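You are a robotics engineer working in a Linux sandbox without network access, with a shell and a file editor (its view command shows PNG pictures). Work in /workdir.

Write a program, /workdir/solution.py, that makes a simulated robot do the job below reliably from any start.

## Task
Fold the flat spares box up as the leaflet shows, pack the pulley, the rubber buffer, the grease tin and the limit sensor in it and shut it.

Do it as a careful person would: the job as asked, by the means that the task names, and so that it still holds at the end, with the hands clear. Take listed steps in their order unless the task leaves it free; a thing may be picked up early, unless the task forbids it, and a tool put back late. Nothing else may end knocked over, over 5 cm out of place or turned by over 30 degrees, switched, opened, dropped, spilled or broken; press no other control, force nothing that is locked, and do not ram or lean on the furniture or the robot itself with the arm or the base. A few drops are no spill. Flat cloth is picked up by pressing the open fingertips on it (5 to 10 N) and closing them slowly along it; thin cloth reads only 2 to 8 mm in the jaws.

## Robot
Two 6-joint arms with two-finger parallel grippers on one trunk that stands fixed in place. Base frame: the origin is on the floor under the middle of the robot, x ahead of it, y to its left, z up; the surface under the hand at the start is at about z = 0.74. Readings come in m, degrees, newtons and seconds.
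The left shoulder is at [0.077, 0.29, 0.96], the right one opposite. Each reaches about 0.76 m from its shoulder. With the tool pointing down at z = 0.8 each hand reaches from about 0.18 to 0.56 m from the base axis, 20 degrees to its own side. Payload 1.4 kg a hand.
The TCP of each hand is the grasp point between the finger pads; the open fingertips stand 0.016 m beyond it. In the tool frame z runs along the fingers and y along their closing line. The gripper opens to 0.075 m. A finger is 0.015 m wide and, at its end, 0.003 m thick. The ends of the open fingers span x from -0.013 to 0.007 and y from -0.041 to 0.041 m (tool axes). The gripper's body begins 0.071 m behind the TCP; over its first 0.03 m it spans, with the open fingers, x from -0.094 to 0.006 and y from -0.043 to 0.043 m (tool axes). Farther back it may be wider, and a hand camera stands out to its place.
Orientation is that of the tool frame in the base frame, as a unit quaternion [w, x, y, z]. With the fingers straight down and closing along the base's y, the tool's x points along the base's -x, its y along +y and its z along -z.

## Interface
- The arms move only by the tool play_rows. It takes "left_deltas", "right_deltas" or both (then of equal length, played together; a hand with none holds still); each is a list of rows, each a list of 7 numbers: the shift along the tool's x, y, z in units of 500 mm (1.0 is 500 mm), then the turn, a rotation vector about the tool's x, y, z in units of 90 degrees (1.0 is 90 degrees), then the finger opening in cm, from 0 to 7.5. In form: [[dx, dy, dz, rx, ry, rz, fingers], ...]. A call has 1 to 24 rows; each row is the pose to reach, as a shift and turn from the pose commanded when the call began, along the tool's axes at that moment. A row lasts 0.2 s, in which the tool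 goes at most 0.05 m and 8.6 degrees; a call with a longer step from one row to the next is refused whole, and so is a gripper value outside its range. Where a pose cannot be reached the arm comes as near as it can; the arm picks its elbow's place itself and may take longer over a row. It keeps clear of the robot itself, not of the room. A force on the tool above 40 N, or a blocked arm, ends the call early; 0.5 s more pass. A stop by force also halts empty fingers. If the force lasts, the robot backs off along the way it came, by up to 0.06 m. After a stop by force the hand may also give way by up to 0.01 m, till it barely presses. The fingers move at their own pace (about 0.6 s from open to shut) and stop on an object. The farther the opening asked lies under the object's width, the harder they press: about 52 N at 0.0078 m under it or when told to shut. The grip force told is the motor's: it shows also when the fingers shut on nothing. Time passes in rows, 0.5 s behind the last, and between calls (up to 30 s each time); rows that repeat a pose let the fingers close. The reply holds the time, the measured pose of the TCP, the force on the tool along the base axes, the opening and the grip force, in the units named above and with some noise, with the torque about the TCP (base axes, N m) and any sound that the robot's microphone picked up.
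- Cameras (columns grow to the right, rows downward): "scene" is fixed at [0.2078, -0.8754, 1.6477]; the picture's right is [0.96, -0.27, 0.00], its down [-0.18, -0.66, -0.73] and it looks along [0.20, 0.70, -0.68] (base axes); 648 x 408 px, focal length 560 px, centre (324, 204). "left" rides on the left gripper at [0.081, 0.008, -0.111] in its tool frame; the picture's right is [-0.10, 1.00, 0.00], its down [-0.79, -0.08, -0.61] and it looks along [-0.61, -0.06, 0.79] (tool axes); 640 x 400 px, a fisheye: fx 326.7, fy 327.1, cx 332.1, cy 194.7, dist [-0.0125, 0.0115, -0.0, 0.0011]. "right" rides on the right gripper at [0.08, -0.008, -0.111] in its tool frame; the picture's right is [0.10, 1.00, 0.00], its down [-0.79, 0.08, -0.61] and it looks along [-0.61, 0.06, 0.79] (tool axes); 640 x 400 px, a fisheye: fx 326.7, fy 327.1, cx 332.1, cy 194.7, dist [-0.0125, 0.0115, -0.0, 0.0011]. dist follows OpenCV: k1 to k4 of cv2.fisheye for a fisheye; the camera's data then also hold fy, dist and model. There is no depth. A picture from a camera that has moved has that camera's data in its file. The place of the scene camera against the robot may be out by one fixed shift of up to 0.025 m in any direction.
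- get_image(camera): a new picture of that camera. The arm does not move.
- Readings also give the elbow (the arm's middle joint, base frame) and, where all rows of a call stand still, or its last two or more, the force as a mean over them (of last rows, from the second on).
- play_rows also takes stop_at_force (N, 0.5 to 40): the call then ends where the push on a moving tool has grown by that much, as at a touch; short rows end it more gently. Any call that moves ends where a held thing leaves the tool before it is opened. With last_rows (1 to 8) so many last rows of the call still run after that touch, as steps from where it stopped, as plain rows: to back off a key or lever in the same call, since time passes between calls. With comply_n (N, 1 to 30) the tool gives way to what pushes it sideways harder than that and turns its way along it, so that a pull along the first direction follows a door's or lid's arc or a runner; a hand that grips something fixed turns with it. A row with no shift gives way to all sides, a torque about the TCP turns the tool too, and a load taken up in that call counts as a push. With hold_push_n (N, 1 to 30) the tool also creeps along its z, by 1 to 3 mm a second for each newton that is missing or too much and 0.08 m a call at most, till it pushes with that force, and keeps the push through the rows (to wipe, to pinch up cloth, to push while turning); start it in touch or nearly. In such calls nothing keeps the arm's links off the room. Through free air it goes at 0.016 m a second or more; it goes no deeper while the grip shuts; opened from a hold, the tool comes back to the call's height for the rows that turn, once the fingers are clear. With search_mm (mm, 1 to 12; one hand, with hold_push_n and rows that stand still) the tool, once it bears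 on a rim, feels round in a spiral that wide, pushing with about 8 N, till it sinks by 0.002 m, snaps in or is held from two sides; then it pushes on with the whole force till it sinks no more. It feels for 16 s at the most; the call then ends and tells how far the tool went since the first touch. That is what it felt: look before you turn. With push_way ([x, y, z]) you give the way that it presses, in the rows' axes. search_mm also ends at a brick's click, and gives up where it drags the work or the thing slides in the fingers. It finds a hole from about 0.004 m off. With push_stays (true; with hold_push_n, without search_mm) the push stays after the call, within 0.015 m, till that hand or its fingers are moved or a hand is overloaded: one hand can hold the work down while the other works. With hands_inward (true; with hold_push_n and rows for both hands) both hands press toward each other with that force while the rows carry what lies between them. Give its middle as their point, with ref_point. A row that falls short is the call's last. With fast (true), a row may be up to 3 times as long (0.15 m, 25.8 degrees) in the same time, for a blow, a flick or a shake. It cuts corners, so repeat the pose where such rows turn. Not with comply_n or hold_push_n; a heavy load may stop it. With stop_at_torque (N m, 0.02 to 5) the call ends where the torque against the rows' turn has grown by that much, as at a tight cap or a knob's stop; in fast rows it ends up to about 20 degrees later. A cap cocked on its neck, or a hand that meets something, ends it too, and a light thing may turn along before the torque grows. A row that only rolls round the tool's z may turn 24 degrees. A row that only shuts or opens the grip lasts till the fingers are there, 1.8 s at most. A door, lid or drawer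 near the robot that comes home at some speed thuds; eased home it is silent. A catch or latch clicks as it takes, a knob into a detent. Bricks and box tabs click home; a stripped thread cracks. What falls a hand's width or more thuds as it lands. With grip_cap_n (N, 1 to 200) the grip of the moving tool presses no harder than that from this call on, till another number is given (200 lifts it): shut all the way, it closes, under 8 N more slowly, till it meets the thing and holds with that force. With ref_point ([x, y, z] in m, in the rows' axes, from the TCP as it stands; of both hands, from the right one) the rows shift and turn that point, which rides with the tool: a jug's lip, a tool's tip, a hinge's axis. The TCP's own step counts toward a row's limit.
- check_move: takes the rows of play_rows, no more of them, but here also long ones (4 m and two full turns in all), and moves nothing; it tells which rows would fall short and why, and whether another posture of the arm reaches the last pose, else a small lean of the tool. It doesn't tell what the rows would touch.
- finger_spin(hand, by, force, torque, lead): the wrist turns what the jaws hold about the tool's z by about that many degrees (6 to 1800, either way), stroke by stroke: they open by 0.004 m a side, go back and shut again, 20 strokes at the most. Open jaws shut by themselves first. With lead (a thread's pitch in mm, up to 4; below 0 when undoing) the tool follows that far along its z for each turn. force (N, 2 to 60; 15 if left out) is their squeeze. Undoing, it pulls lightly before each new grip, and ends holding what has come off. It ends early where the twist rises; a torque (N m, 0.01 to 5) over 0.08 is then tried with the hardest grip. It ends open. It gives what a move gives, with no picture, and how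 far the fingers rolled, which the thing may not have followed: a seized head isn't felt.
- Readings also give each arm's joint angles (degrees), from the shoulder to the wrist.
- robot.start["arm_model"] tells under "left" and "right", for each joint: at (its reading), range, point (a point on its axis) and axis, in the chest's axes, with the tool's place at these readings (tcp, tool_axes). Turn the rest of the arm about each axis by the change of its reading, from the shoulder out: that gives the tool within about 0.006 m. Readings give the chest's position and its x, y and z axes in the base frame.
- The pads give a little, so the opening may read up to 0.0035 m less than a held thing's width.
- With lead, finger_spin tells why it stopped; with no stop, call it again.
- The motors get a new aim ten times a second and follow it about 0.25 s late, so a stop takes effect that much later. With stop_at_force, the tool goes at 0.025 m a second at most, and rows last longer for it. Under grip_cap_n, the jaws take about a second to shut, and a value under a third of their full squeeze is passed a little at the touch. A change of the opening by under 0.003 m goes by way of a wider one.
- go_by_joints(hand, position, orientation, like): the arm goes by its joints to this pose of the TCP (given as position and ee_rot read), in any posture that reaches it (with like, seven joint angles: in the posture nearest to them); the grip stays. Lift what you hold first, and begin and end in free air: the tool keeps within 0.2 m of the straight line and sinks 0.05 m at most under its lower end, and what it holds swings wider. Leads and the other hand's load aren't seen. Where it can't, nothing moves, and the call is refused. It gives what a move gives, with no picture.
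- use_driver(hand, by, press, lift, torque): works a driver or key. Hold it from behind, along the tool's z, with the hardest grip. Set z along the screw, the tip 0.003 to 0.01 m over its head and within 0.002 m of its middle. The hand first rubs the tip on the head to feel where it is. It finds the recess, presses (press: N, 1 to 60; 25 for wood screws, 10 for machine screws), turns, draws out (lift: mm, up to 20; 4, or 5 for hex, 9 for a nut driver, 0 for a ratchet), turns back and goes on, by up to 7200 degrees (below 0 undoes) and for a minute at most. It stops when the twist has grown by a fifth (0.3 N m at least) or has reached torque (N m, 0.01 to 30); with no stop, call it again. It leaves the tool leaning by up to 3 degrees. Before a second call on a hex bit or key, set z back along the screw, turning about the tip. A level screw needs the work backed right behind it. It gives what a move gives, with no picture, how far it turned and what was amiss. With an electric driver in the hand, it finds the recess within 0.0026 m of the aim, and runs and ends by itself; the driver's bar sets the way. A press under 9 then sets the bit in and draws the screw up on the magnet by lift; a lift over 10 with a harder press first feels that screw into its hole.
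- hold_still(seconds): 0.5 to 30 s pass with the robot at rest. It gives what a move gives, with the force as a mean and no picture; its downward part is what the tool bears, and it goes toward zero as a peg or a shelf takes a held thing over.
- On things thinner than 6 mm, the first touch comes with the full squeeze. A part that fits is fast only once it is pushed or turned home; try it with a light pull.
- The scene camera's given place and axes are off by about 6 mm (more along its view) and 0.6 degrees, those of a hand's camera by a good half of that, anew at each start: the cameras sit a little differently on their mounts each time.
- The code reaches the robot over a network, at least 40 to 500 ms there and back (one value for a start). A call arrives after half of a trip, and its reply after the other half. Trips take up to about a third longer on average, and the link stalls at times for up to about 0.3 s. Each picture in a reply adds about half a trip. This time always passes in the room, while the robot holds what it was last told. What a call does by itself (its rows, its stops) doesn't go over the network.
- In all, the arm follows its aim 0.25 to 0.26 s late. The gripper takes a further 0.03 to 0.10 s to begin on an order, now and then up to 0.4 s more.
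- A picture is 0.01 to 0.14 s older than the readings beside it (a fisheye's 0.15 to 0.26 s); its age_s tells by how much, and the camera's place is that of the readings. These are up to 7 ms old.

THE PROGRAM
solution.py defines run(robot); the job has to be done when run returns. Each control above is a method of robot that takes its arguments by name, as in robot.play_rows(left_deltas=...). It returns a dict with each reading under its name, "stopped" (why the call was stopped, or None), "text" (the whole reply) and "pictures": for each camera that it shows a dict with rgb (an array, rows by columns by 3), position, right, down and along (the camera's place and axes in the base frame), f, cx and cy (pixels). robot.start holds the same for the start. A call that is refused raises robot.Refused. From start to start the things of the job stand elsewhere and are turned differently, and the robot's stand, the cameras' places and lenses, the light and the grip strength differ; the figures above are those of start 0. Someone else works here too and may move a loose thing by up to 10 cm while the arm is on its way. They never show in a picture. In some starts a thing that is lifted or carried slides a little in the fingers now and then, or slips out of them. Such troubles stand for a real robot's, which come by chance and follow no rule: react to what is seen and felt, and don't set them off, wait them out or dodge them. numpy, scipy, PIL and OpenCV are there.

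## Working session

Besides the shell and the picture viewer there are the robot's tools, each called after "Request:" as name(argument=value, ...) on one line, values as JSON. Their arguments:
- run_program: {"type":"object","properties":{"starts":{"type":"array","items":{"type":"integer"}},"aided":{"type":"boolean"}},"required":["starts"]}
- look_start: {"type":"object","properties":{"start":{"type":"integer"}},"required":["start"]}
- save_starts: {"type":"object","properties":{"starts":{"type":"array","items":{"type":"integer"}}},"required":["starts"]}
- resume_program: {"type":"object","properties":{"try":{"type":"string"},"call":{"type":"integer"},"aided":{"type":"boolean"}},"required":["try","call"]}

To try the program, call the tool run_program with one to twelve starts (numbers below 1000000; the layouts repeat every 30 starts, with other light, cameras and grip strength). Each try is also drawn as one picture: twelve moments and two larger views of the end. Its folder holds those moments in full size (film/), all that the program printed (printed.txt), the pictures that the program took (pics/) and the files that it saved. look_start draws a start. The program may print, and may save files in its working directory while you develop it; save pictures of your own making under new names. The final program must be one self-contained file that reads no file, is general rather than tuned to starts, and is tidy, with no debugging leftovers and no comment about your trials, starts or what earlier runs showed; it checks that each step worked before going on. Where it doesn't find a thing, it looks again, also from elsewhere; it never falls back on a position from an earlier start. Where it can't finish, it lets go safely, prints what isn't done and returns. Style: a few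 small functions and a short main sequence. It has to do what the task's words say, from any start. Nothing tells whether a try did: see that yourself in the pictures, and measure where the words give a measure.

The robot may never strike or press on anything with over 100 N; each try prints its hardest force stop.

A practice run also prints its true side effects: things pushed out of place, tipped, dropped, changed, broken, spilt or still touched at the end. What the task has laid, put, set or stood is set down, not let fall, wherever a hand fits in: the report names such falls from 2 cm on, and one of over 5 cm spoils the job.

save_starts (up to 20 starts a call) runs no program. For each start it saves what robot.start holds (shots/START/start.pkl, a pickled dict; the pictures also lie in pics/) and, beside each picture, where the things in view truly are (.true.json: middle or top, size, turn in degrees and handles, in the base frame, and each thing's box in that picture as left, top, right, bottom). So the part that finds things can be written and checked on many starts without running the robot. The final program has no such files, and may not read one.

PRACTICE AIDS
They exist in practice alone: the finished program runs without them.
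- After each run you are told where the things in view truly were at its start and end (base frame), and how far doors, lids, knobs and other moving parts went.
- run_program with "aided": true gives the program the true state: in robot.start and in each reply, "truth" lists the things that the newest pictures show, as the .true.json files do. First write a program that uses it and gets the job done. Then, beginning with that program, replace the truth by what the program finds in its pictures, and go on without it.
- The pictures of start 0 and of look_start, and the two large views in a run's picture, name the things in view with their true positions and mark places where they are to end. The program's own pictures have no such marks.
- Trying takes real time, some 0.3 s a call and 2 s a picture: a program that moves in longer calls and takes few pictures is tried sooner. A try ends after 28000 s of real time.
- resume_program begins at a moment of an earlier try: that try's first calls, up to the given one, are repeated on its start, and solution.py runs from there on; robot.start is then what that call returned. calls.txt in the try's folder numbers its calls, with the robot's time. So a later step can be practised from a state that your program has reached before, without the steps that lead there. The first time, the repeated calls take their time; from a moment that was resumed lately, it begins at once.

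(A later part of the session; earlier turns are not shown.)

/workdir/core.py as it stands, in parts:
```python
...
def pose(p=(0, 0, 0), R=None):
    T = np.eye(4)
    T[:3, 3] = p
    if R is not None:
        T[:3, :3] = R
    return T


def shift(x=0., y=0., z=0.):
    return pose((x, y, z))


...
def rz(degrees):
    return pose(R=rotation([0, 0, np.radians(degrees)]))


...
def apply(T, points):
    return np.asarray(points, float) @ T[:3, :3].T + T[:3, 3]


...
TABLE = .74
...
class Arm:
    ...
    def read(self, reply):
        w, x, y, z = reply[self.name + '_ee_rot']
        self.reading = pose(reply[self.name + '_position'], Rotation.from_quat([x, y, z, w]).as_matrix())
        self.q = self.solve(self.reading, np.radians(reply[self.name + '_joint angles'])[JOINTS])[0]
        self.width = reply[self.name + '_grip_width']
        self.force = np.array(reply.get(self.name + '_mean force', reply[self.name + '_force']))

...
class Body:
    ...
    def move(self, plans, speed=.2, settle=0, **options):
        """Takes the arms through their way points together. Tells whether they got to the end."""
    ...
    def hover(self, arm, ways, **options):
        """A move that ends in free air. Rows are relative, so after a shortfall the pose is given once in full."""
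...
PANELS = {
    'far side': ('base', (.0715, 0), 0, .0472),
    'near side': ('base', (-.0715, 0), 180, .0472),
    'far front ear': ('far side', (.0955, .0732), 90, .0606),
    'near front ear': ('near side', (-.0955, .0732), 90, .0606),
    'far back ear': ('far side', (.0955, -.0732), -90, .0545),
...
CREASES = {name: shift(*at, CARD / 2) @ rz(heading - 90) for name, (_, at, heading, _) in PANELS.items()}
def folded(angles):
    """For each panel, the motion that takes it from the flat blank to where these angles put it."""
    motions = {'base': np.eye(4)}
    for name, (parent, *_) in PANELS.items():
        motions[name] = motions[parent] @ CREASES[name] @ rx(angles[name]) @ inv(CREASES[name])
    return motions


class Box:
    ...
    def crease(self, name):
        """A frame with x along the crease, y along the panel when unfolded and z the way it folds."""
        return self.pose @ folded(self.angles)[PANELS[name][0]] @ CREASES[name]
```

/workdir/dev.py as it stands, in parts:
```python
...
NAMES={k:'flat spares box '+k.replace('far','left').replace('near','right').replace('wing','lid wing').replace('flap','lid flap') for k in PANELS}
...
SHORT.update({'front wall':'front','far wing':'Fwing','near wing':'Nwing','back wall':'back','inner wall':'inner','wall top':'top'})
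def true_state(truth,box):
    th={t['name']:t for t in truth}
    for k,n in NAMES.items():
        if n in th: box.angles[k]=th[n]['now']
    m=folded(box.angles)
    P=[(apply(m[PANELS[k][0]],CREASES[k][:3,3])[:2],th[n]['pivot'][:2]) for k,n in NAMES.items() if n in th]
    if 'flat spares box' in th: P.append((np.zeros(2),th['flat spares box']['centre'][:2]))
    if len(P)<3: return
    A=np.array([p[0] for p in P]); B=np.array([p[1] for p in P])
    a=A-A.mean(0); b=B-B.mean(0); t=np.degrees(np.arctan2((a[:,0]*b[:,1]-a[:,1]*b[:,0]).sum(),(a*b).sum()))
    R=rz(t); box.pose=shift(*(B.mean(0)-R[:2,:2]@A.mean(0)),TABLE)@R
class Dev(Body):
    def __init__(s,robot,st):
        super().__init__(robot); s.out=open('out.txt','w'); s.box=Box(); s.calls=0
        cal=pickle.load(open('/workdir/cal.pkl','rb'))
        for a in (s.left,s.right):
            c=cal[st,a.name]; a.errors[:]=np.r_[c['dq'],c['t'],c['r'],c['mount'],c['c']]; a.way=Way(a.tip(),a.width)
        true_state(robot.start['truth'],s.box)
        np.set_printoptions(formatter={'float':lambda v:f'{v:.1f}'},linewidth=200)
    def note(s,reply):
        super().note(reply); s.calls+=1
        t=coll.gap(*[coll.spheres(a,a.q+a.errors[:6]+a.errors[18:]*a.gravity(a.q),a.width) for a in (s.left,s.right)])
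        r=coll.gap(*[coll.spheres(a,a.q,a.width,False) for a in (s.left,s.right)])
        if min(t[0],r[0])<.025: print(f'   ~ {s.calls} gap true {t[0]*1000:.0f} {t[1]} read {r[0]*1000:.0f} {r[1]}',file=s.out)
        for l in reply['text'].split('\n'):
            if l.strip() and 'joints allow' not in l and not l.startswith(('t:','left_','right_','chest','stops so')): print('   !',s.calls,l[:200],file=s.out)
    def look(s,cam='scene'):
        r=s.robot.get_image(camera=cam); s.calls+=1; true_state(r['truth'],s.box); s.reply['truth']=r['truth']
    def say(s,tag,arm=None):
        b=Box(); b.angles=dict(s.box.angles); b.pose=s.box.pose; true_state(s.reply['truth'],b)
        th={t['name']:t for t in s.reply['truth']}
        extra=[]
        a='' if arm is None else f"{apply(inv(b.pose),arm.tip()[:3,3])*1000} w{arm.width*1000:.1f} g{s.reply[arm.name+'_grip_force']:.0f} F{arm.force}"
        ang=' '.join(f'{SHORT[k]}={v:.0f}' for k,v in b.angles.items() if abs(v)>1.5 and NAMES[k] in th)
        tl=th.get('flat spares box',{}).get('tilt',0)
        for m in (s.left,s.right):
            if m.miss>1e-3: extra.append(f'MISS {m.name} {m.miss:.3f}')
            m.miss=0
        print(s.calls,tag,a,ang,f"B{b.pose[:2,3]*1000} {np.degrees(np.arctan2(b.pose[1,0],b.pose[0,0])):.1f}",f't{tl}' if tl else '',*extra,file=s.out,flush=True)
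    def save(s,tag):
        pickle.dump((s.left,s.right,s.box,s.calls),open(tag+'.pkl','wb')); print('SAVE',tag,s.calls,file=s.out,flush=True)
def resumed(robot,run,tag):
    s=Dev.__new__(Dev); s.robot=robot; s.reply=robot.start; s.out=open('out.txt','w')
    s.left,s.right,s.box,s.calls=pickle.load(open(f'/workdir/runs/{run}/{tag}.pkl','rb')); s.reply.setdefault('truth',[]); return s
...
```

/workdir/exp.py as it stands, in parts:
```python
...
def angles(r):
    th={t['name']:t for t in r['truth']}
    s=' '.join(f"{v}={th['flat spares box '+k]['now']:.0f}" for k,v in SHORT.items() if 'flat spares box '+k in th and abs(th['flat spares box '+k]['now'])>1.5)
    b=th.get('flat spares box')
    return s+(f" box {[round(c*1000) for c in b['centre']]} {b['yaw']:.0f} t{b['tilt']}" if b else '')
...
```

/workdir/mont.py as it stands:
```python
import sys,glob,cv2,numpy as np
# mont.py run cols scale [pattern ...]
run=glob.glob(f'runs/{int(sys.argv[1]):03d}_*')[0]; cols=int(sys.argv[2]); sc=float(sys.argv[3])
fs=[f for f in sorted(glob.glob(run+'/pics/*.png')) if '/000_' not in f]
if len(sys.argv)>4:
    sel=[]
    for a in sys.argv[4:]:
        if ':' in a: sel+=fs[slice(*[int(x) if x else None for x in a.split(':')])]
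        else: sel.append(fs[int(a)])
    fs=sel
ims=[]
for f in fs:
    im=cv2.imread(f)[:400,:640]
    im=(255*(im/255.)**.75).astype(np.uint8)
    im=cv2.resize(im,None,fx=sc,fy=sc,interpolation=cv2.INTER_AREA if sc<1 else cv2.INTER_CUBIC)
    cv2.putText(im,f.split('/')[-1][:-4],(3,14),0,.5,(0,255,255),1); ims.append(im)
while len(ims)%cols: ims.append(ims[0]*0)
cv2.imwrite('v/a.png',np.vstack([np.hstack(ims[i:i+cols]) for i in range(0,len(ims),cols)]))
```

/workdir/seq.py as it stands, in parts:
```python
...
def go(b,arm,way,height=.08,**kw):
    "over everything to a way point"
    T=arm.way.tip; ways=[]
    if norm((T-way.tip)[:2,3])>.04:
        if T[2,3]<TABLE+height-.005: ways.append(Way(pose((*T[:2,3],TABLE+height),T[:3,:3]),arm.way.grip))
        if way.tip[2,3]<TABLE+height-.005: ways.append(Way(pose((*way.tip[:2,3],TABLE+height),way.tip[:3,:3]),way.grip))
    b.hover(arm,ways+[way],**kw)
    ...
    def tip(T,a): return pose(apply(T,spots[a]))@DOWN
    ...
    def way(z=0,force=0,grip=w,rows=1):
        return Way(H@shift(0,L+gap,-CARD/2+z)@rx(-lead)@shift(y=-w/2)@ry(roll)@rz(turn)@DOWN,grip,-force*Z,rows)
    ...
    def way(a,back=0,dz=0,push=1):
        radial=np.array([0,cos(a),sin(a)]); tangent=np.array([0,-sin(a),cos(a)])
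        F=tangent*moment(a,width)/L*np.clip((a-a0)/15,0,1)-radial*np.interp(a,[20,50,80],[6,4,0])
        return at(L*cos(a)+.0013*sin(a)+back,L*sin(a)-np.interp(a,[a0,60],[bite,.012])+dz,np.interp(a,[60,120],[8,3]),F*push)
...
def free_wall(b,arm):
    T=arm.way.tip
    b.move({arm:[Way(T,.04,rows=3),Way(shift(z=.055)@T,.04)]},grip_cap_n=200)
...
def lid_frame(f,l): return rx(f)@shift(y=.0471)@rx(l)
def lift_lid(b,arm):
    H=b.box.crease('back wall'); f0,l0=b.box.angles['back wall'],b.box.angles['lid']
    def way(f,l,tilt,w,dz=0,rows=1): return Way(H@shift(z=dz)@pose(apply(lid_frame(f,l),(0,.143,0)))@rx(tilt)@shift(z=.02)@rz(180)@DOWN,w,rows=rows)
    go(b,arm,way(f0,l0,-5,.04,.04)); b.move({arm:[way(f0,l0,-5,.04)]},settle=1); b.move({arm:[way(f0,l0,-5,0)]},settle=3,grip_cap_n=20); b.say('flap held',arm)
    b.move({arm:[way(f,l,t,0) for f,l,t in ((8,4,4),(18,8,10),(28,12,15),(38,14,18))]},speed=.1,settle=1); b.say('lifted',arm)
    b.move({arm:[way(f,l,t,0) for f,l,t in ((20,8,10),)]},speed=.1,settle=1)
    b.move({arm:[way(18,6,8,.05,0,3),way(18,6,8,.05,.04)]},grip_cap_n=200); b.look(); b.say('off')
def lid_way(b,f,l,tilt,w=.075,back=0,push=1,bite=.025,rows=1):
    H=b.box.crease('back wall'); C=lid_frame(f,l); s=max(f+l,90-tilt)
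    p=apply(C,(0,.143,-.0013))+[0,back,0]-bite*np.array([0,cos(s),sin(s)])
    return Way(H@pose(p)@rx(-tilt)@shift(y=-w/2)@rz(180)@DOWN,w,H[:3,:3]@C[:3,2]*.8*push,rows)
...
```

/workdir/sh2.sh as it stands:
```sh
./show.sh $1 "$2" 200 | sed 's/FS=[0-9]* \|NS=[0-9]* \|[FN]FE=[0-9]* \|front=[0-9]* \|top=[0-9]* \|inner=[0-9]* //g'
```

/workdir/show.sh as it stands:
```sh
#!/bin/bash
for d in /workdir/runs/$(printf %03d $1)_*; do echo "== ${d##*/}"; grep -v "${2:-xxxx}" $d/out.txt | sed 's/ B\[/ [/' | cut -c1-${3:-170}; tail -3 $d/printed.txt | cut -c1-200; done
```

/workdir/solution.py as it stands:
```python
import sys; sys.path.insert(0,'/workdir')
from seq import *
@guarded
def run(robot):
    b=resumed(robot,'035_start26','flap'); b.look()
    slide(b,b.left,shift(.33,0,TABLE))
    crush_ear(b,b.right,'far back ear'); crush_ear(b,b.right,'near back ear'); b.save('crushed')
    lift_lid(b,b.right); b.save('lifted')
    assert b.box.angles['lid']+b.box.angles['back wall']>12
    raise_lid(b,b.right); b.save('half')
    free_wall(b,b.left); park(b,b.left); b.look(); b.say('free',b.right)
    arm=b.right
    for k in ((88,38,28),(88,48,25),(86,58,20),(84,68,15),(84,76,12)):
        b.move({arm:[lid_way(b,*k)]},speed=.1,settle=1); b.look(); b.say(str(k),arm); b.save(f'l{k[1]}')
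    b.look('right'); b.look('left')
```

Request:
resume_program(try="035_start26", call=275, aided=true)

```text
start 26: the program ran to its end; ended at 574 s after 21 calls; force stops 0; side effects: spares box front is still touched; spares box inner is still touched; picture: runs/036_start26/film.png
truly, at the start (base frame, m): flat spares box middle [0.351, 0.028, 0.741], turned 170.0 degrees; pulley middle [0.55, 0.185, 0.749], turned 179.0 degrees; flat spares box inside top [0.351, 0.027, 0.743], turned 170.0 degrees; rubber buffer middle [0.567, -0.119, 0.749], turned -114.0 degrees; grease tin middle [0.558, 0.03, 0.749], turned -34.0 degrees; limit sensor middle [0.595, 0.126, 0.748], turned 98.0 degrees; flat spares box back wall middle [0.333, -0.07, 0.741], turned to -0.0 degrees (shut 90.0, open 0.0); flat spares box lid middle [0.316, -0.164, 0.741], turned to 0.0 degrees (shut 90.0, open 0.0); flat spares box right lid wing middle [0.232, -0.152, 0.741], turned to 0.0 degrees (shut 90.0, open 0.0); flat spares box right back ear middle [0.24, -0.053, 0.741], turned to 0.0 degrees (shut 90.0, open 0.0); flat spares box left lid wing middle [0.399, -0.182, 0.741], turned to 0.0 degrees (shut 90.0, open 0.0); flat spares box left back ear middle [0.427, -0.086, 0.741], turned to 0.0 degrees (shut 90.0, open 0.0); flat spares box inner wall middle [0.378, 0.18, 0.741], turned to 0.0 degrees (shut 90.0, open 0.0); flat spares box wall top middle [0.373, 0.154, 0.741], turned to -0.0 degrees (shut 90.0, open 0.0); flat spares box right front ear middle [0.276, 0.146, 0.741], turned to -0.0 degrees (shut 90.0, open 0.0); flat spares box lid flap middle [0.3, -0.253, 0.741], turned to 0.0 degrees (shut 90.0, open 0.0)
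truly, at the end (base frame, m): flat spares box middle [0.332, 0.004, 0.741], turned 180.0 degrees; pulley middle [0.55, 0.185, 0.749], turned 179.0 degrees; flat spares box inside top [0.332, 0.002, 0.743], turned 180.0 degrees; rubber buffer middle [0.567, -0.119, 0.749], turned -114.0 degrees; grease tin middle [0.558, 0.03, 0.749], turned -34.0 degrees; limit sensor middle [0.595, 0.126, 0.748], turned 98.0 degrees; flat spares box wall top middle [0.332, 0.077, 0.789], turned to 88.4 degrees (shut 90.0, open 0.0); flat spares box inner wall middle [0.332, 0.074, 0.765], turned to 92.2 degrees (shut 90.0, open 0.0); flat spares box front wall middle [0.332, 0.08, 0.765], turned to 89.9 degrees (shut 90.0, open 0.0); flat spares box right front ear middle [0.29, 0.077, 0.765], turned to 89.6 degrees (shut 90.0, open 0.0); flat spares box left front ear middle [0.375, 0.077, 0.765], turned to 89.6 degrees (shut 90.0, open 0.0); flat spares box right side middle [0.26, 0.004, 0.765], turned to 90.0 degrees (shut 90.0, open 0.0); flat spares box lid flap middle [0.33, -0.263, 0.787], turned to 74.6 degrees (shut 90.0, open 0.0); flat spares box left side middle [0.404, 0.003, 0.765], turned to 89.1 degrees (shut 90.0, open 0.0); flat spares box left lid wing middle [0.397, -0.191, 0.777], turned to 91.6 degrees (shut 90.0, open 0.0); flat spares box lid middle [0.33, -0.19, 0.759], turned to -1.1 degrees (shut 90.0, open 0.0)
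truly, parts that move: flat spares box back wall turns from 90 (shut) to 0 (open) degrees: -0 at the start, -0.4 to -0 on the way, -0 at the end; flat spares box lid turns from 90 (shut) to 0 (open) degrees: 0 at the start, -1.1 to 13.1 on the way, -1.1 at the end; flat spares box right lid wing turns from 90 (shut) to 0 (open) degrees: 0 at the start, 0 to 170.9 on the way, 90 at the end; flat spares box right back ear turns from 90 (shut) to 0 (open) degrees: 0 at the start, 0 to 172 on the way, 90.9 at the end; flat spares box left lid wing turns from 90 (shut) to 0 (open) degrees: 0 at the start, 0 to 172 on the way, 91.6 at the end; flat spares box left back ear turns from 90 (shut) to 0 (open) degrees: 0 at the start, 0 to 172 on the way, 91.1 at the end; flat spares box inner wall turns from 90 (shut) to 0 (open) degrees: 0 at the start, 0 to 92.2 on the way, 92.2 at the end; flat spares box wall top turns from 90 (shut) to 0 (open) degrees: -0 at the start, -0 to 88.4 on the way, 88.4 at the end
Traceback (most recent call last):
  File "/workdir/dev.py", line 59, in run
    try: f(robot)
         ~^^^^^^^
  File "solution.py", line 9, in run
    assert b.box.angles['lid']+b.box.angles['back wall']>12
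           ^^^^^^^^^^^^^^^^^^^^^^^^^^^^^^^^^^^^^^^^^^^^^^^^
AssertionError
```

```bash
cd /workdir && ./sh2.sh 36; python3 mont.py 36 3 .8 -9:
```

```text
== 036_start26
279 grip [-1.0 73.2 24.4] w9.0 g28 F[-0.6 0.4 1.5] FBE=71 NBE=69 flap=89 Nwing=90 [349.7 96.6] 2.7 
281 slid [-1.7 72.9 24.0] w9.0 g29 F[-4.9 3.8 2.2] FBE=71 flap=89 Fwing=92 Nwing=90 [330.4 1.5] -1.2 
283 ear top [57.0 -38.4 29.1] w0.0 g38 F[-6.9 -3.8 3.6] FBE=172 NBE=69 Fwing=92 [334.3 2.2] 0.9 
285 off  FBE=91 NBE=69 Fwing=92 [334.3 2.1] 0.9 
287 ear top [-60.3 -37.5 25.7] w0.0 g38 F[6.1 1.6 -3.2] FBE=91 NBE=172 Nwing=90 [331.6 3.3] -0.4 
289 off  FBE=91 NBE=91 Nwing=90 [331.6 3.2] -0.4 
SAVE crushed 289
292 flap held [-0.7 -268.9 20.8] w2.6 g23 F[-1.6 0.0 1.9] NBE=91 flap=85 Fwing=92 Nwing=90 [331.7 3.2] -0.3 
293 lifted [-2.6 -210.1 161.4] w2.6 g23 F[-6.7 -4.8 -2.0] NBE=91 lid=13 flap=57 Fwing=92 Nwing=90 [332.3 16.1] 0.8 t1
296 off  NBE=91 flap=75 Fwing=92 Nwing=90 [331.6 4.2] -0.4 
SAVE lifted 296
           ^^^^^^^^^^^^^^^^^^^^^^^^^^^^^^^^^^^^^^^^^^^^^^^^
AssertionError
```

```bash
cd /workdir && python3 - <<'E'
s=open('/workdir/dev.py').read()
i=s.index('def true_state'); j=s.index('class Dev')
s=s[:i]+'''def true_state(truth,box):
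    th={t['name']:t for t in truth}
    for k,n in NAMES.items():
        if n in th: box.angles[k]=th[n]['now']
    seen=[k for k,n in NAMES.items() if n in th]
    if not seen: return
    free=[k for k in ('back wall','lid') if k not in seen and any(c in seen for c in ('flap','far wing','near wing')+(('lid',) if k!='lid' else ()))]
    def state(v):
        a=dict(box.angles); a.update(zip(free,v[3:])); return shift(v[0],v[1],TABLE)@rz(v[2]),a
    x0=np.r_[box.pose[:2,3],np.degrees(np.arctan2(box.pose[1,0],box.pose[0,0])),[box.angles[k] for k in free]]
    if 'flat spares box' in th: x0[:3]=*th['flat spares box']['centre'][:2],(th['flat spares box']['yaw']+360)%360-180
    def res(v):
        P,a=state(v); m=folded(a)
        r=[apply(P@m[PANELS[k][0]],CREASES[k][:3,3])-th[NAMES[k]]['pivot'] for k in seen]
        if 'flat spares box' in th: r.append(v[:2]-th['flat spares box']['centre'][:2])
        return np.r_[np.concatenate(r),(v-x0)*1e-5]
    box.pose,box.angles=state(least_squares(res,x0,x_scale=[.01,.01,5]+[10]*len(free)).x)
'''+s[j:]
s=s.replace("if abs(v)>1.5 and NAMES[k] in th)","if abs(v)>1.5 and (NAMES[k] in th or k in ('back wall','lid')))")
open('/workdir/dev.py','w').write(s)
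s=open('/workdir/seq.py').read()
s=s.replace("((8,4,4),(18,8,10),(28,12,15),(38,14,18))","((8,4,4),(18,8,10),(28,12,15),(38,14,18),(48,16,20),(56,18,20))").replace("((20,8,10),)]","((44,14,20),(30,10,18),)]").replace("way(18,6,8,.05,0,3),way(18,6,8,.05,.04)","way(26,8,12,.06,0,3),way(26,8,12,.06,.04)")
open('/workdir/seq.py','w').write(s)
s=open('/workdir/solution.py').read()
i=s.index("    b=resumed"); j=s.index("    lift_lid")
s=s[:i]+"    b=resumed(robot,'036_start26','crushed'); b.look()\n"+s[j:]
open('/workdir/solution.py','w').write(s)
E
```

```text
(no output)
```

Request:
resume_program(try="036_start26", call=289, aided=true)

```text
start 26: the program ran to its end; ended at 610 s after 40 calls; force stops 0; side effects: rc wheel2 was pushed out of place; spares box flap is still touched; picture: runs/037_start26/film.png
truly, at the start (base frame, m): flat spares box middle [0.351, 0.028, 0.741], turned 170.0 degrees; pulley middle [0.55, 0.185, 0.749], turned 179.0 degrees; flat spares box inside top [0.351, 0.027, 0.743], turned 170.0 degrees; rubber buffer middle [0.567, -0.119, 0.749], turned -114.0 degrees; grease tin middle [0.558, 0.03, 0.749], turned -34.0 degrees; limit sensor middle [0.595, 0.126, 0.748], turned 98.0 degrees; flat spares box back wall middle [0.333, -0.07, 0.741], turned to -0.0 degrees (shut 90.0, open 0.0); flat spares box lid middle [0.316, -0.164, 0.741], turned to 0.0 degrees (shut 90.0, open 0.0); flat spares box right lid wing middle [0.232, -0.152, 0.741], turned to 0.0 degrees (shut 90.0, open 0.0); flat spares box right back ear middle [0.24, -0.053, 0.741], turned to 0.0 degrees (shut 90.0, open 0.0); flat spares box left lid wing middle [0.399, -0.182, 0.741], turned to 0.0 degrees (shut 90.0, open 0.0);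 flat spares box left back ear middle [0.427, -0.086, 0.741], turned to 0.0 degrees (shut 90.0, open 0.0); flat spares box inner wall middle [0.378, 0.18, 0.741], turned to 0.0 degrees (shut 90.0, open 0.0); flat spares box wall top middle [0.373, 0.154, 0.741], turned to -0.0 degrees (shut 90.0, open 0.0); flat spares box right front ear middle [0.276, 0.146, 0.741], turned to -0.0 degrees (shut 90.0, open 0.0); flat spares box lid flap middle [0.3, -0.253, 0.741], turned to 0.0 degrees (shut 90.0, open 0.0)
truly, at the end (base frame, m): flat spares box middle [0.33, 0.347, 0.741], turned -180.0 degrees; pulley middle [0.55, 0.185, 0.749], turned 179.0 degrees; flat spares box inside top [0.33, 0.345, 0.743], turned -180.0 degrees; rubber buffer middle [0.567, -0.119, 0.749], turned -114.0 degrees; grease tin middle [0.558, 0.03, 0.749], turned -34.0 degrees; limit sensor middle [0.595, 0.126, 0.748], turned 98.0 degrees; flat spares box lid flap middle [0.33, 0.154, 0.893], turned to 86.9 degrees (shut 90.0, open 0.0); flat spares box lid middle [0.33, 0.188, 0.826], turned to 7.7 degrees (shut 90.0, open 0.0); flat spares box right lid wing middle [0.263, 0.199, 0.84], turned to 90.0 degrees (shut 90.0, open 0.0); flat spares box left lid wing middle [0.396, 0.199, 0.84], turned to 91.6 degrees (shut 90.0, open 0.0); flat spares box right back ear middle [0.285, 0.274, 0.765], turned to 90.4 degrees (shut 90.0, open 0.0); flat spares box back wall middle [0.33, 0.253, 0.757], turned to 41.1 degrees (shut 90.0, open 0.0); flat spares box left back ear middle [0.375, 0.274, 0.765], turned to 90.5 degrees (shut 90.0, open 0.0); flat spares box right side middle [0.258, 0.347, 0.765], turned to 89.9 degrees (shut 90.0, open 0.0); flat spares box left side middle [0.402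, 0.347, 0.765], turned to 89.1 degrees (shut 90.0, open 0.0); flat spares box wall top middle [0.33, 0.42, 0.789], turned to 87.1 degrees (shut 90.0, open 0.0)
truly, parts that move: flat spares box back wall turns from 90 (shut) to 0 (open) degrees: -0 at the start, -0.4 to 90.6 on the way, 41.1 at the end; flat spares box lid turns from 90 (shut) to 0 (open) degrees: 0 at the start, -0.6 to 22.7 on the way, 7.7 at the end; flat spares box right lid wing turns from 90 (shut) to 0 (open) degrees: 0 at the start, 0 to 90 on the way, 90 at the end; flat spares box right back ear turns from 90 (shut) to 0 (open) degrees: 0 at the start, 0 to 172 on the way, 90.4 at the end; flat spares box left lid wing turns from 90 (shut) to 0 (open) degrees: 0 at the start, 0 to 91.7 on the way, 91.6 at the end; flat spares box left back ear turns from 90 (shut) to 0 (open) degrees: 0 at the start, 0 to 172 on the way, 90.5 at the end; flat spares box inner wall turns from 90 (shut) to 0 (open) degrees: 0 at the start, 0 to 92.2 on the way, 92 at the end; flat spares box wall top turns from 90 (shut) to 0 (open) degrees: -0 at the start, -0 to 88.4 on the way, 87.1 at the end
```

```bash
cd /workdir && ./sh2.sh 37; python3 mont.py 37 3 .8 -9:
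```

```text
== 037_start26
293 flap held [-0.8 -268.4 20.7] w2.6 g23 F[-1.7 -0.1 2.1] NBE=91 flap=85 Fwing=92 Nwing=90 [331.7 2.9] -0.3 
294 lifted [-1.1 -139.2 197.2] w2.6 g23 F[-6.4 -6.5 -3.3] NBE=91 back=60 lid=12 flap=40 Fwing=92 Nwing=90 [333.0 3.3] 0.5 t1
297 off  NBE=91 back=19 flap=71 Fwing=92 Nwing=90 [331.3 3.4] -0.5 
SAVE lifted 297
298 under [-1.4 -230.9 65.5] w74.8 g0 F[-0.5 -0.1 3.7] NBE=91 back=19 flap=71 Fwing=92 Nwing=90 [331.3 3.4] -0.5 
300 (40, 14, 40) [1.5 -155.1 148.6] w75.1 g0 F[0.9 -0.6 -4.0] NBE=91 back=46 lid=5 flap=71 Fwing=92 Nwing=90 [331.3 3.3] -0.5 
302 (70, 18, 35) [-1.6 -67.4 187.4] w75.1 g0 F[-5.6 -2.2 -1.6] NBE=91 back=77 lid=9 flap=71 Fwing=92 Nwing=90 [331.4 3.4] -0.5 t1
   ~ 303 gap true 11 forearm/finger read 14 forearm/finger
304 (88, 28, 30) [-3.7 2.3 176.0] w75.1 g0 F[-6.7 -4.5 -1.3] back=91 lid=23 flap=71 Fwing=92 Nwing=90 [331.4 3.7] -0.4 
SAVE half 304
   ~ 305 gap true 15 forearm/finger read 17 forearm/finger
   ! 305 left hand out of reach, approached as far as the arm can: row 4 (row 4: the arm would meet the other arm; short by 0.013 m and 0.0 degrees)
   ~ 306 gap true 15 forearm/finger read 18 forearm/finger
   ! 306 left hand out of reach, approached as far as the arm can: row 1 (row 1: the arm would meet the other arm; short by 0.027 m and 0.0 degrees)
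309 free [-3.0 -156.2 176.4] w75.1 g0 F[-4.2 -3.2 1.1] NBE=90 back=47 lid=8 flap=72 Fwing=92 Nwing=90 [331.0 163.7] 0.6 
   ~ 310 gap true -7 body/finger read -8 body/finger
311 (88, 38, 28) [-5.4 -161.9 165.9] w74.5 g0 F[-6.8 -17.5 1.8] FBE=90 NBE=90 back=43 lid=8 flap=85 Fwing=92 Nwing=90 [330.8 335.8] 0.9 
SAVE l38 311
   ~ 312 gap true -9 body/finger read -11 body/finger
   ! 312 right hand out of reach, approached as far as the arm can: row 1 (row 1: the arm would meet the other arm; short by 0.005 m and 0.0 degrees)
   ~ 313 gap true -9 body/finger read -11 body/finger
   ! 313 right hand out of reach, approached as far as the arm can: row 1 (row 1: the arm would meet the other arm; short by 0.018 m and 0.0 degrees)
   ~ 314 gap true -9 body/finger read -11 body/finger
   ! 314 right hand out of reach, approached as far as the arm can: row 1 (row 1: the arm would meet the other arm; short by 0.006 m and 0.0 degrees)
315 (88, 48, 25) [-6.1 -163.9 161.4] w74.2 g0 F[0.4 -15.5 8.5] FBE=90 NBE=90 back=41 lid=8 flap=87 Fwing=92 Nwing=90 [329.9 345.9] 0.0  MISS right 0.107
SAVE l48 315
   ~ 316 gap true -8 body/finger read -11 body/finger
   ! 316 right hand out of reach, approached as far as the arm can: row 1 (row 1: the arm would meet the other arm; short by 0.02 m and 0.0 degrees)
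   ~ 317 gap true -8 body/finger read -11 body/finger
   ! 317 right hand out of reach, approached as far as the arm can: row 1 (row 1: the arm would meet the other arm; short by 0.014 m and 1.0 degrees)
   ~ 318 gap true -8 body/finger read -11 body/finger
   ! 318 right hand out of reach, approached as far as the arm can: row 1 (row 1: the arm would meet the other arm; short by 0.013 m and 0.0 degrees)
319 (86, 58, 20) [-6.5 -164.7 160.4] w74.2 g0 F[-4.2 -18.9 6.8] FBE=90 NBE=90 back=41 lid=8 flap=87 Fwing=92 Nwing=90 [329.8 346.7] 0.1  MISS right 0.133
SAVE l58 319
   ~ 320 gap true -8 body/finger read -11 body/finger
   ! 320 right hand out of reach, approached as far as the arm can: row 1 (row 1: the arm would meet the other arm; short by 0.019 m and 1.0 degrees)
   ~ 321 gap true -8 body/finger read -11 body/finger
   ! 321 right hand out of reach, approached as far as the arm can: row 1 (row 1: the arm would meet the other arm; short by 0.014 m and 1.0 degrees)
   ~ 322 gap true -8 body/finger read -11 body/finger
   ! 322 right hand out of reach, approached as far as the arm can: row 1 (row 1: the arm would meet the other arm; short by 0.013 m and 1.0 degrees)
323 (84, 68, 15) [-6.5 -164.7 160.3] w74.2 g0 F[-3.4 -19.2 7.3] FBE=90 NBE=90 back=41 lid=8 flap=87 Fwing=92 Nwing=90 [329.8 346.8] 0.1  MISS right 0.152
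SAVE l68 323
   ~ 324 gap true -8 body/finger read -11 body/finger
   ! 324 right hand out of reach, approached as far as the arm can: row 1 (row 1: the arm would meet the other arm; short by 0.02 m and 1.0 degrees)
   ~ 325 gap true -8 body/finger read -11 body/finger
   ! 325 right hand out of reach, approached as far as the arm can: row 1 (row 1: the arm would meet the other arm; short by 0.015 m and 1.0 degrees)
   ~ 326 gap true -8 body/finger read -11 body/finger
   ! 326 right hand out of reach, approached as far as the arm can: row 1 (row 1: the arm would meet the other arm; short by 0.014 m and 1.0 degrees)
327 (84, 76, 12) [-6.4 -164.9 160.3] w74.2 g0 F[-3.2 -18.9 6.4] FBE=90 NBE=90 back=41 lid=8 flap=87 Fwing=92 Nwing=90 [329.9 347.0] 0.0  MISS right 0.165
SAVE l76 327
```

```bash
cd /workdir && cat >> seq.py <<'E'
def corner_way(b,out,w,rows=1,press=0): return Way(b.box.pose@shift(-.0715,.05,.032)@rx(-48)@shift(z=out)@rz(-90)@DOWN,w,-press*Z,rows)
def grip_corner(b,arm):
    go(b,arm,corner_way(b,.055,.035),height=.1); b.move({arm:[corner_way(b,0,.035)]},speed=.1,settle=1); b.move({arm:[corner_way(b,0,0)]},settle=3,grip_cap_n=40)
    b.move({arm:[corner_way(b,0,0,2,4)]},settle=1); b.say('corner',arm)
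def free_corner(b,arm):
    T=arm.way.tip
    b.move({arm:[Way(T,.018,rows=3),Way(shift(0,.05,.025)@T,.018),Way(shift(0,.12,.05)@T,.018)]},grip_cap_n=200)
def tuck_way(H,f,l,g,D=.04,E=.025,w=None,tilt=None,press=1.5,rows=1):
    C=lid_frame(f,l); A=apply(C,(0,.143-D,-.0013)); B=apply(C@shift(y=.143)@rx(g),(0,E,-.0013))
    if tilt is None: tilt=-np.degrees(np.arctan2(A[2]-B[2],A[1]-B[1]))
    if w is None: w=norm(A-B)
    return Way(H@pose(A)@rx(-tilt)@shift(y=-w/2)@rz(180)@DOWN,w,-press*Z,rows)
E
cat > solution.py <<'E'
import sys; sys.path.insert(0,'/workdir')
from seq import *
@guarded
def run(robot):
    b=resumed(robot,'037_start26','lifted'); b.look()
    b.hover(b.right,[Way(shift(0,-.06,0)@b.right.way.tip,.06)])
    free_wall(b,b.left); b.look(); grip_corner(b,b.left); b.look()
    arm=b.right; f0,l0=b.box.angles['back wall'],b.box.angles['lid']; H=b.box.crease('back wall')
    k=lid_way(b,f0,l0,40,back=.016,push=0,bite=.035)
    b.hover(arm,[Way(k.tip@shift(z=-.07),.075),k]); b.say('under',arm)
    b.move({arm:[lid_way(b,*k,bite=.038) for k in ((f0+8,l0+2,40),(45,5,40),(60,7,38),(77,9,35),(88,16,32),(90,26,30),(90,38,25),(90,50,18))]},speed=.1,settle=1); b.say('50',arm); b.look('right'); b.look('left')
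    b.move({arm:[tuck_way(H,89,56,90,w=.075,tilt=10)]},speed=.1,settle=1); b.say('56',arm)
    free_corner(b,b.left); b.look('left'); b.look(); b.say('free',arm); b.save('half')
    assert abs(b.box.pose[1,3])<.03
    H=b.box.crease('back wall')
    b.move({arm:[tuck_way(H,88,62,90,w=.075,tilt=0),tuck_way(H,87,68,90,w=.075,tilt=-10)]},speed=.06,settle=1); b.say('68',arm); b.look('right')
    b.move({arm:[tuck_way(H,86,70,105,rows=4)]},speed=.06,settle=1); b.say('tuck',arm); b.look('right'); b.look('left')
    b.move({arm:[tuck_way(H,86,76,103,rows=2),tuck_way(H,86,82,100,rows=2)]},speed=.06,settle=1); b.say('in',arm); b.look('right'); b.look('left'); b.save('in')
    b.move({arm:[tuck_way(H,88,82,100,w=.07,tilt=0,rows=3),tuck_way(H,90,90,90,w=.07,tilt=8,press=6,rows=4)]},speed=.06,settle=2); b.say('shut',arm); b.look('right'); b.look('left')
    b.move({arm:[Way(shift(z=.04)@arm.way.tip,.07)]},speed=.04,settle=2); b.look(); b.say('off',arm); b.look('left')
E
```

```text
(no output)
```

Request:
resume_program(try="037_start26", call=297, aided=true)

```text
start 26: the program ran to its end; ended at 603 s after 17 calls; force stops 0; side effects: spares box flap is still touched; picture: runs/038_start26/film.png
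truly, at the start (base frame, m): flat spares box middle [0.351, 0.028, 0.741], turned 170.0 degrees; pulley middle [0.55, 0.185, 0.749], turned 179.0 degrees; flat spares box inside top [0.351, 0.027, 0.743], turned 170.0 degrees; rubber buffer middle [0.567, -0.119, 0.749], turned -114.0 degrees; grease tin middle [0.558, 0.03, 0.749], turned -34.0 degrees; limit sensor middle [0.595, 0.126, 0.748], turned 98.0 degrees; flat spares box back wall middle [0.333, -0.07, 0.741], turned to -0.0 degrees (shut 90.0, open 0.0); flat spares box lid middle [0.316, -0.164, 0.741], turned to 0.0 degrees (shut 90.0, open 0.0); flat spares box right lid wing middle [0.232, -0.152, 0.741], turned to 0.0 degrees (shut 90.0, open 0.0); flat spares box right back ear middle [0.24, -0.053, 0.741], turned to 0.0 degrees (shut 90.0, open 0.0); flat spares box left lid wing middle [0.399, -0.182, 0.741], turned to 0.0 degrees (shut 90.0, open 0.0); flat spares box left back ear middle [0.427, -0.086, 0.741], turned to 0.0 degrees (shut 90.0, open 0.0); flat spares box inner wall middle [0.378, 0.18, 0.741], turned to 0.0 degrees (shut 90.0, open 0.0); flat spares box wall top middle [0.373, 0.154, 0.741], turned to -0.0 degrees (shut 90.0, open 0.0); flat spares box right front ear middle [0.276, 0.146, 0.741], turned to -0.0 degrees (shut 90.0, open 0.0); flat spares box lid flap middle [0.3, -0.253, 0.741], turned to 0.0 degrees (shut 90.0, open 0.0)
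truly, at the end (base frame, m): flat spares box middle [0.367, 0.21, 0.741], turned 175.0 degrees; pulley middle [0.55, 0.185, 0.749], turned 179.0 degrees; flat spares box inside top [0.367, 0.209, 0.743], turned 175.0 degrees; rubber buffer middle [0.567, -0.119, 0.749], turned -114.0 degrees; grease tin middle [0.558, 0.03, 0.749], turned -34.0 degrees; limit sensor middle [0.595, 0.126, 0.748], turned 98.0 degrees; flat spares box lid flap middle [0.345, -0.038, 0.834], turned to 74.8 degrees (shut 90.0, open 0.0); flat spares box right side middle [0.296, 0.217, 0.765], turned to 89.9 degrees (shut 90.0, open 0.0); flat spares box lid middle [0.35, 0.025, 0.787], turned to 0.2 degrees (shut 90.0, open 0.0); flat spares box right back ear middle [0.316, 0.142, 0.765], turned to 90.7 degrees (shut 90.0, open 0.0); flat spares box right lid wing middle [0.284, 0.035, 0.805], turned to 90.0 degrees (shut 90.0, open 0.0); flat spares box left lid wing middle [0.417, 0.023, 0.805], turned to 91.6 degrees (shut 90.0, open 0.0); flat spares box right front ear middle [0.332, 0.287, 0.765], turned to 89.6 degrees (shut 90.0, open 0.0); flat spares box back wall middle [0.358, 0.112, 0.751], turned to 22.5 degrees (shut 90.0, open 0.0); flat spares box wall top middle [0.374, 0.283, 0.789], turned to 86.7 degrees (shut 90.0, open 0.0); flat spares box inner wall middle [0.373, 0.28, 0.766], turned to 92.4 degrees (shut 90.0, open 0.0)
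truly, parts that move: flat spares box back wall turns from 90 (shut) to 0 (open) degrees: -0 at the start, -0 to 31.3 on the way, 22.5 at the end; flat spares box lid turns from 90 (shut) to 0 (open) degrees: 0 at the start, -0.7 to 11.5 on the way, 0.2 at the end; flat spares box right lid wing turns from 90 (shut) to 0 (open) degrees: 0 at the start, 0 to 90 on the way, 90 at the end; flat spares box right back ear turns from 90 (shut) to 0 (open) degrees: 0 at the start, 0 to 90.9 on the way, 90.7 at the end; flat spares box left lid wing turns from 90 (shut) to 0 (open) degrees: 0 at the start, 0 to 91.6 on the way, 91.6 at the end; flat spares box left back ear turns from 90 (shut) to 0 (open) degrees: 0 at the start, 0 to 91.1 on the way, 90.9 at the end; flat spares box inner wall turns from 90 (shut) to 0 (open) degrees: 0 at the start, 0 to 92.4 on the way, 92.4 at the end; flat spares box wall top turns from 90 (shut) to 0 (open) degrees: -0 at the start, -0 to 88.4 on the way, 86.7 at the end
Traceback (most recent call last):
  File "/workdir/dev.py", line 65, in run
    try: f(robot)
         ~^^^^^^^
  File "solution.py", line 14, in run
    assert abs(b.box.pose[1,3])<.03
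           ^^^^^^^^^^^^^^^^^^^^^^^^
AssertionError
```

```bash
cd /workdir && ./sh2.sh 38; python3 mont.py 38 4 .65 3:
```

```text
== 038_start26
305 corner [-86.3 91.8 27.7] w0.0 g39 F[0.3 -1.3 2.6] NBE=91 back=19 flap=71 Fwing=92 Nwing=90 [337.1 -43.0] -6.5 
307 under [-1.3 -224.0 56.8] w72.5 g0 F[-0.4 -0.5 2.8] back=19 flap=71 Fwing=92 Nwing=90 [337.0 -42.9] -6.5 
308 50 [-3.1 -198.7 130.5] w72.5 g0 F[-6.7 -4.3 -0.6] FBE=91 NBE=91 back=31 lid=2 flap=71 Fwing=92 Nwing=90 [364.0 194.2] -5.9 t3
311 56 [-4.3 -211.0 116.1] w72.5 g0 F[-7.6 -5.6 -0.3] FBE=91 NBE=91 back=24 flap=75 Fwing=92 Nwing=90 [366.1 209.3] -5.2 
314 free [-5.5 -213.0 116.3] w72.5 g0 F[-5.4 -4.2 -0.4] NBE=91 back=22 flap=75 Fwing=92 Nwing=90 [367.1 210.3] -5.2 
SAVE half 314
           ^^^^^^^^^^^^^^^^^^^^^^^^
AssertionError
```

```bash
cd /workdir && cat >> seq.py <<'E'
def backstop(b,arm):
    def way(out,z): return Way(b.box.pose@shift(0,.0778+out,z)@rx(-42)@DOWN,0)
    go(b,arm,way(.02,.06)); b.move({arm:[way(.015,.028),way(.002,.028)]},speed=.06,settle=1); b.say('backstop',arm)
E
python3 - <<'E'
s=open('/workdir/solution.py').read()
s=s.replace("grip_corner(b,b.left); b.look()","backstop(b,b.left); b.look()")
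s=s.replace("free_corner(b,b.left);","b.move({b.left:[Way(shift(0,.09,.05)@b.left.way.tip,0)]});")
s=s.replace("((f0+8,l0+2,40),(45,5,40),(60,7,38),(77,9,35),(88,16,32),(90,26,30),(90,38,25),(90,50,18))]},speed=.1,settle=1);","((f0+8,l0+2,38),(45,5,32),(60,7,25))]},speed=.1,settle=1); b.say('60',arm); b.move({arm:[lid_way(b,*k,bite=.038) for k in ((77,9,20),(88,16,18),(90,26,18))]},speed=.1,settle=1); b.say('26',arm);  b.move({arm:[lid_way(b,*k,bite=.038) for k in ((90,38,18),(90,50,15))]},speed=.1,settle=1);")
open('/workdir/solution.py','w').write(s)
E
```

```text
(no output)
```

Request:
resume_program(try="037_start26", call=297, aided=true)

```text
start 26: the program ran to its end; ended at 598 s after 17 calls; force stops 0; side effects: spares box lid is still touched; spares box flap is still touched; picture: runs/039_start26/film.png
truly, at the start (base frame, m): flat spares box middle [0.351, 0.028, 0.741], turned 170.0 degrees; pulley middle [0.55, 0.185, 0.749], turned 179.0 degrees; flat spares box inside top [0.351, 0.027, 0.743], turned 170.0 degrees; rubber buffer middle [0.567, -0.119, 0.749], turned -114.0 degrees; grease tin middle [0.558, 0.03, 0.749], turned -34.0 degrees; limit sensor middle [0.595, 0.126, 0.748], turned 98.0 degrees; flat spares box back wall middle [0.333, -0.07, 0.741], turned to -0.0 degrees (shut 90.0, open 0.0); flat spares box lid middle [0.316, -0.164, 0.741], turned to 0.0 degrees (shut 90.0, open 0.0); flat spares box right lid wing middle [0.232, -0.152, 0.741], turned to 0.0 degrees (shut 90.0, open 0.0); flat spares box right back ear middle [0.24, -0.053, 0.741], turned to 0.0 degrees (shut 90.0, open 0.0); flat spares box left lid wing middle [0.399, -0.182, 0.741], turned to 0.0 degrees (shut 90.0, open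 0.0); flat spares box left back ear middle [0.427, -0.086, 0.741], turned to 0.0 degrees (shut 90.0, open 0.0); flat spares box inner wall middle [0.378, 0.18, 0.741], turned to 0.0 degrees (shut 90.0, open 0.0); flat spares box wall top middle [0.373, 0.154, 0.741], turned to -0.0 degrees (shut 90.0, open 0.0); flat spares box right front ear middle [0.276, 0.146, 0.741], turned to -0.0 degrees (shut 90.0, open 0.0); flat spares box lid flap middle [0.3, -0.253, 0.741], turned to 0.0 degrees (shut 90.0, open 0.0)
truly, at the end (base frame, m): flat spares box middle [0.33, 0.033, 0.741], turned 180.0 degrees; pulley middle [0.55, 0.185, 0.749], turned 179.0 degrees; flat spares box inside top [0.33, 0.032, 0.743], turned 180.0 degrees; rubber buffer middle [0.567, -0.119, 0.749], turned -114.0 degrees; limit sensor middle [0.595, 0.126, 0.748], turned 98.0 degrees; flat spares box lid middle [0.33, -0.01, 0.852], turned to 26.2 degrees (shut 90.0, open 0.0); flat spares box lid flap middle [0.33, 0.041, 0.911], turned to 76.8 degrees (shut 90.0, open 0.0); flat spares box right lid wing middle [0.263, 0.008, 0.847], turned to 90.0 degrees (shut 90.0, open 0.0); flat spares box left lid wing middle [0.396, 0.007, 0.847], turned to 91.6 degrees (shut 90.0, open 0.0); flat spares box wall top middle [0.331, 0.107, 0.789], turned to 86.9 degrees (shut 90.0, open 0.0); flat spares box front wall middle [0.331, 0.11, 0.765], turned to 89.4 degrees (shut 90.0, open 0.0); flat spares box inner wall middle [0.331, 0.103, 0.765], turned to 92.2 degrees (shut 90.0, open 0.0); flat spares box right front ear middle [0.288, 0.107, 0.765], turned to 89.6 degrees (shut 90.0, open 0.0); flat spares box back wall middle [0.33, -0.043, 0.765], turned to 91.0 degrees (shut 90.0, open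 0.0); flat spares box right side middle [0.259, 0.034, 0.765], turned to 89.9 degrees (shut 90.0, open 0.0); flat spares box right back ear middle [0.284, -0.034, 0.765], turned to 103.0 degrees (shut 90.0, open 0.0)
truly, parts that move: flat spares box back wall turns from 90 (shut) to 0 (open) degrees: -0 at the start, -0 to 91.1 on the way, 91 at the end; flat spares box lid turns from 90 (shut) to 0 (open) degrees: 0 at the start, -0.6 to 29.3 on the way, 26.2 at the end; flat spares box right lid wing turns from 90 (shut) to 0 (open) degrees: 0 at the start, 0 to 90 on the way, 90 at the end; flat spares box right back ear turns from 90 (shut) to 0 (open) degrees: 0 at the start, 0 to 103 on the way, 103 at the end; flat spares box left lid wing turns from 90 (shut) to 0 (open) degrees: 0 at the start, 0 to 91.6 on the way, 91.6 at the end; flat spares box left back ear turns from 90 (shut) to 0 (open) degrees: 0 at the start, 0 to 91.1 on the way, 91.1 at the end; flat spares box inner wall turns from 90 (shut) to 0 (open) degrees: 0 at the start, 0 to 92.2 on the way, 92.2 at the end; flat spares box wall top turns from 90 (shut) to 0 (open) degrees: -0 at the start, -0 to 88.4 on the way, 86.9 at the end
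Traceback (most recent call last):
  File "/workdir/dev.py", line 65, in run
    try: f(robot)
         ~^^^^^^^
  File "solution.py", line 14, in run
    assert abs(b.box.pose[1,3])<.03
           ^^^^^^^^^^^^^^^^^^^^^^^^
AssertionError
```

```bash
cd /workdir && ./sh2.sh 39; python3 mont.py 39 4 .65 3:
```

```text
== 039_start26
303 backstop [-1.9 81.4 27.1] w0.0 g41 F[-3.9 0.8 3.0] NBE=91 back=19 flap=71 [331.4 3.4] -0.5 
305 under [-2.2 -224.6 57.0] w74.5 g0 F[0.7 0.6 1.8] back=19 flap=71 Fwing=92 Nwing=90 [331.4 3.4] -0.5 
306 60 [-2.9 -101.0 155.1] w74.5 g0 F[-1.7 -0.8 -1.4] back=64 lid=5 flap=76 Fwing=92 Nwing=90 [330.8 -1.3] 1.1 t13
307 26 [-3.5 -12.8 154.4] w75.1 g2 F[-6.6 -8.3 -0.2] back=98 lid=6 flap=75 Fwing=92 Nwing=90 [331.0 9.3] -0.5 t11
308 50 [-4.0 -3.6 123.1] w75.1 g2 F[-6.2 -13.9 0.7] back=92 lid=23 flap=75 Fwing=92 Nwing=90 [328.3 13.7] -0.5 t2
311 56 [-3.7 1.5 112.7] w75.1 g2 F[-6.4 -13.3 0.2] back=91 lid=29 flap=75 Fwing=92 Nwing=90 [328.9 13.3] 0.1 
314 free [-3.7 -6.1 114.6] w75.1 g2 F[-3.1 -5.7 4.7] back=91 lid=26 flap=76 Fwing=92 Nwing=90 [330.4 32.3] -0.4 
SAVE half 314
           ^^^^^^^^^^^^^^^^^^^^^^^^
AssertionError
```

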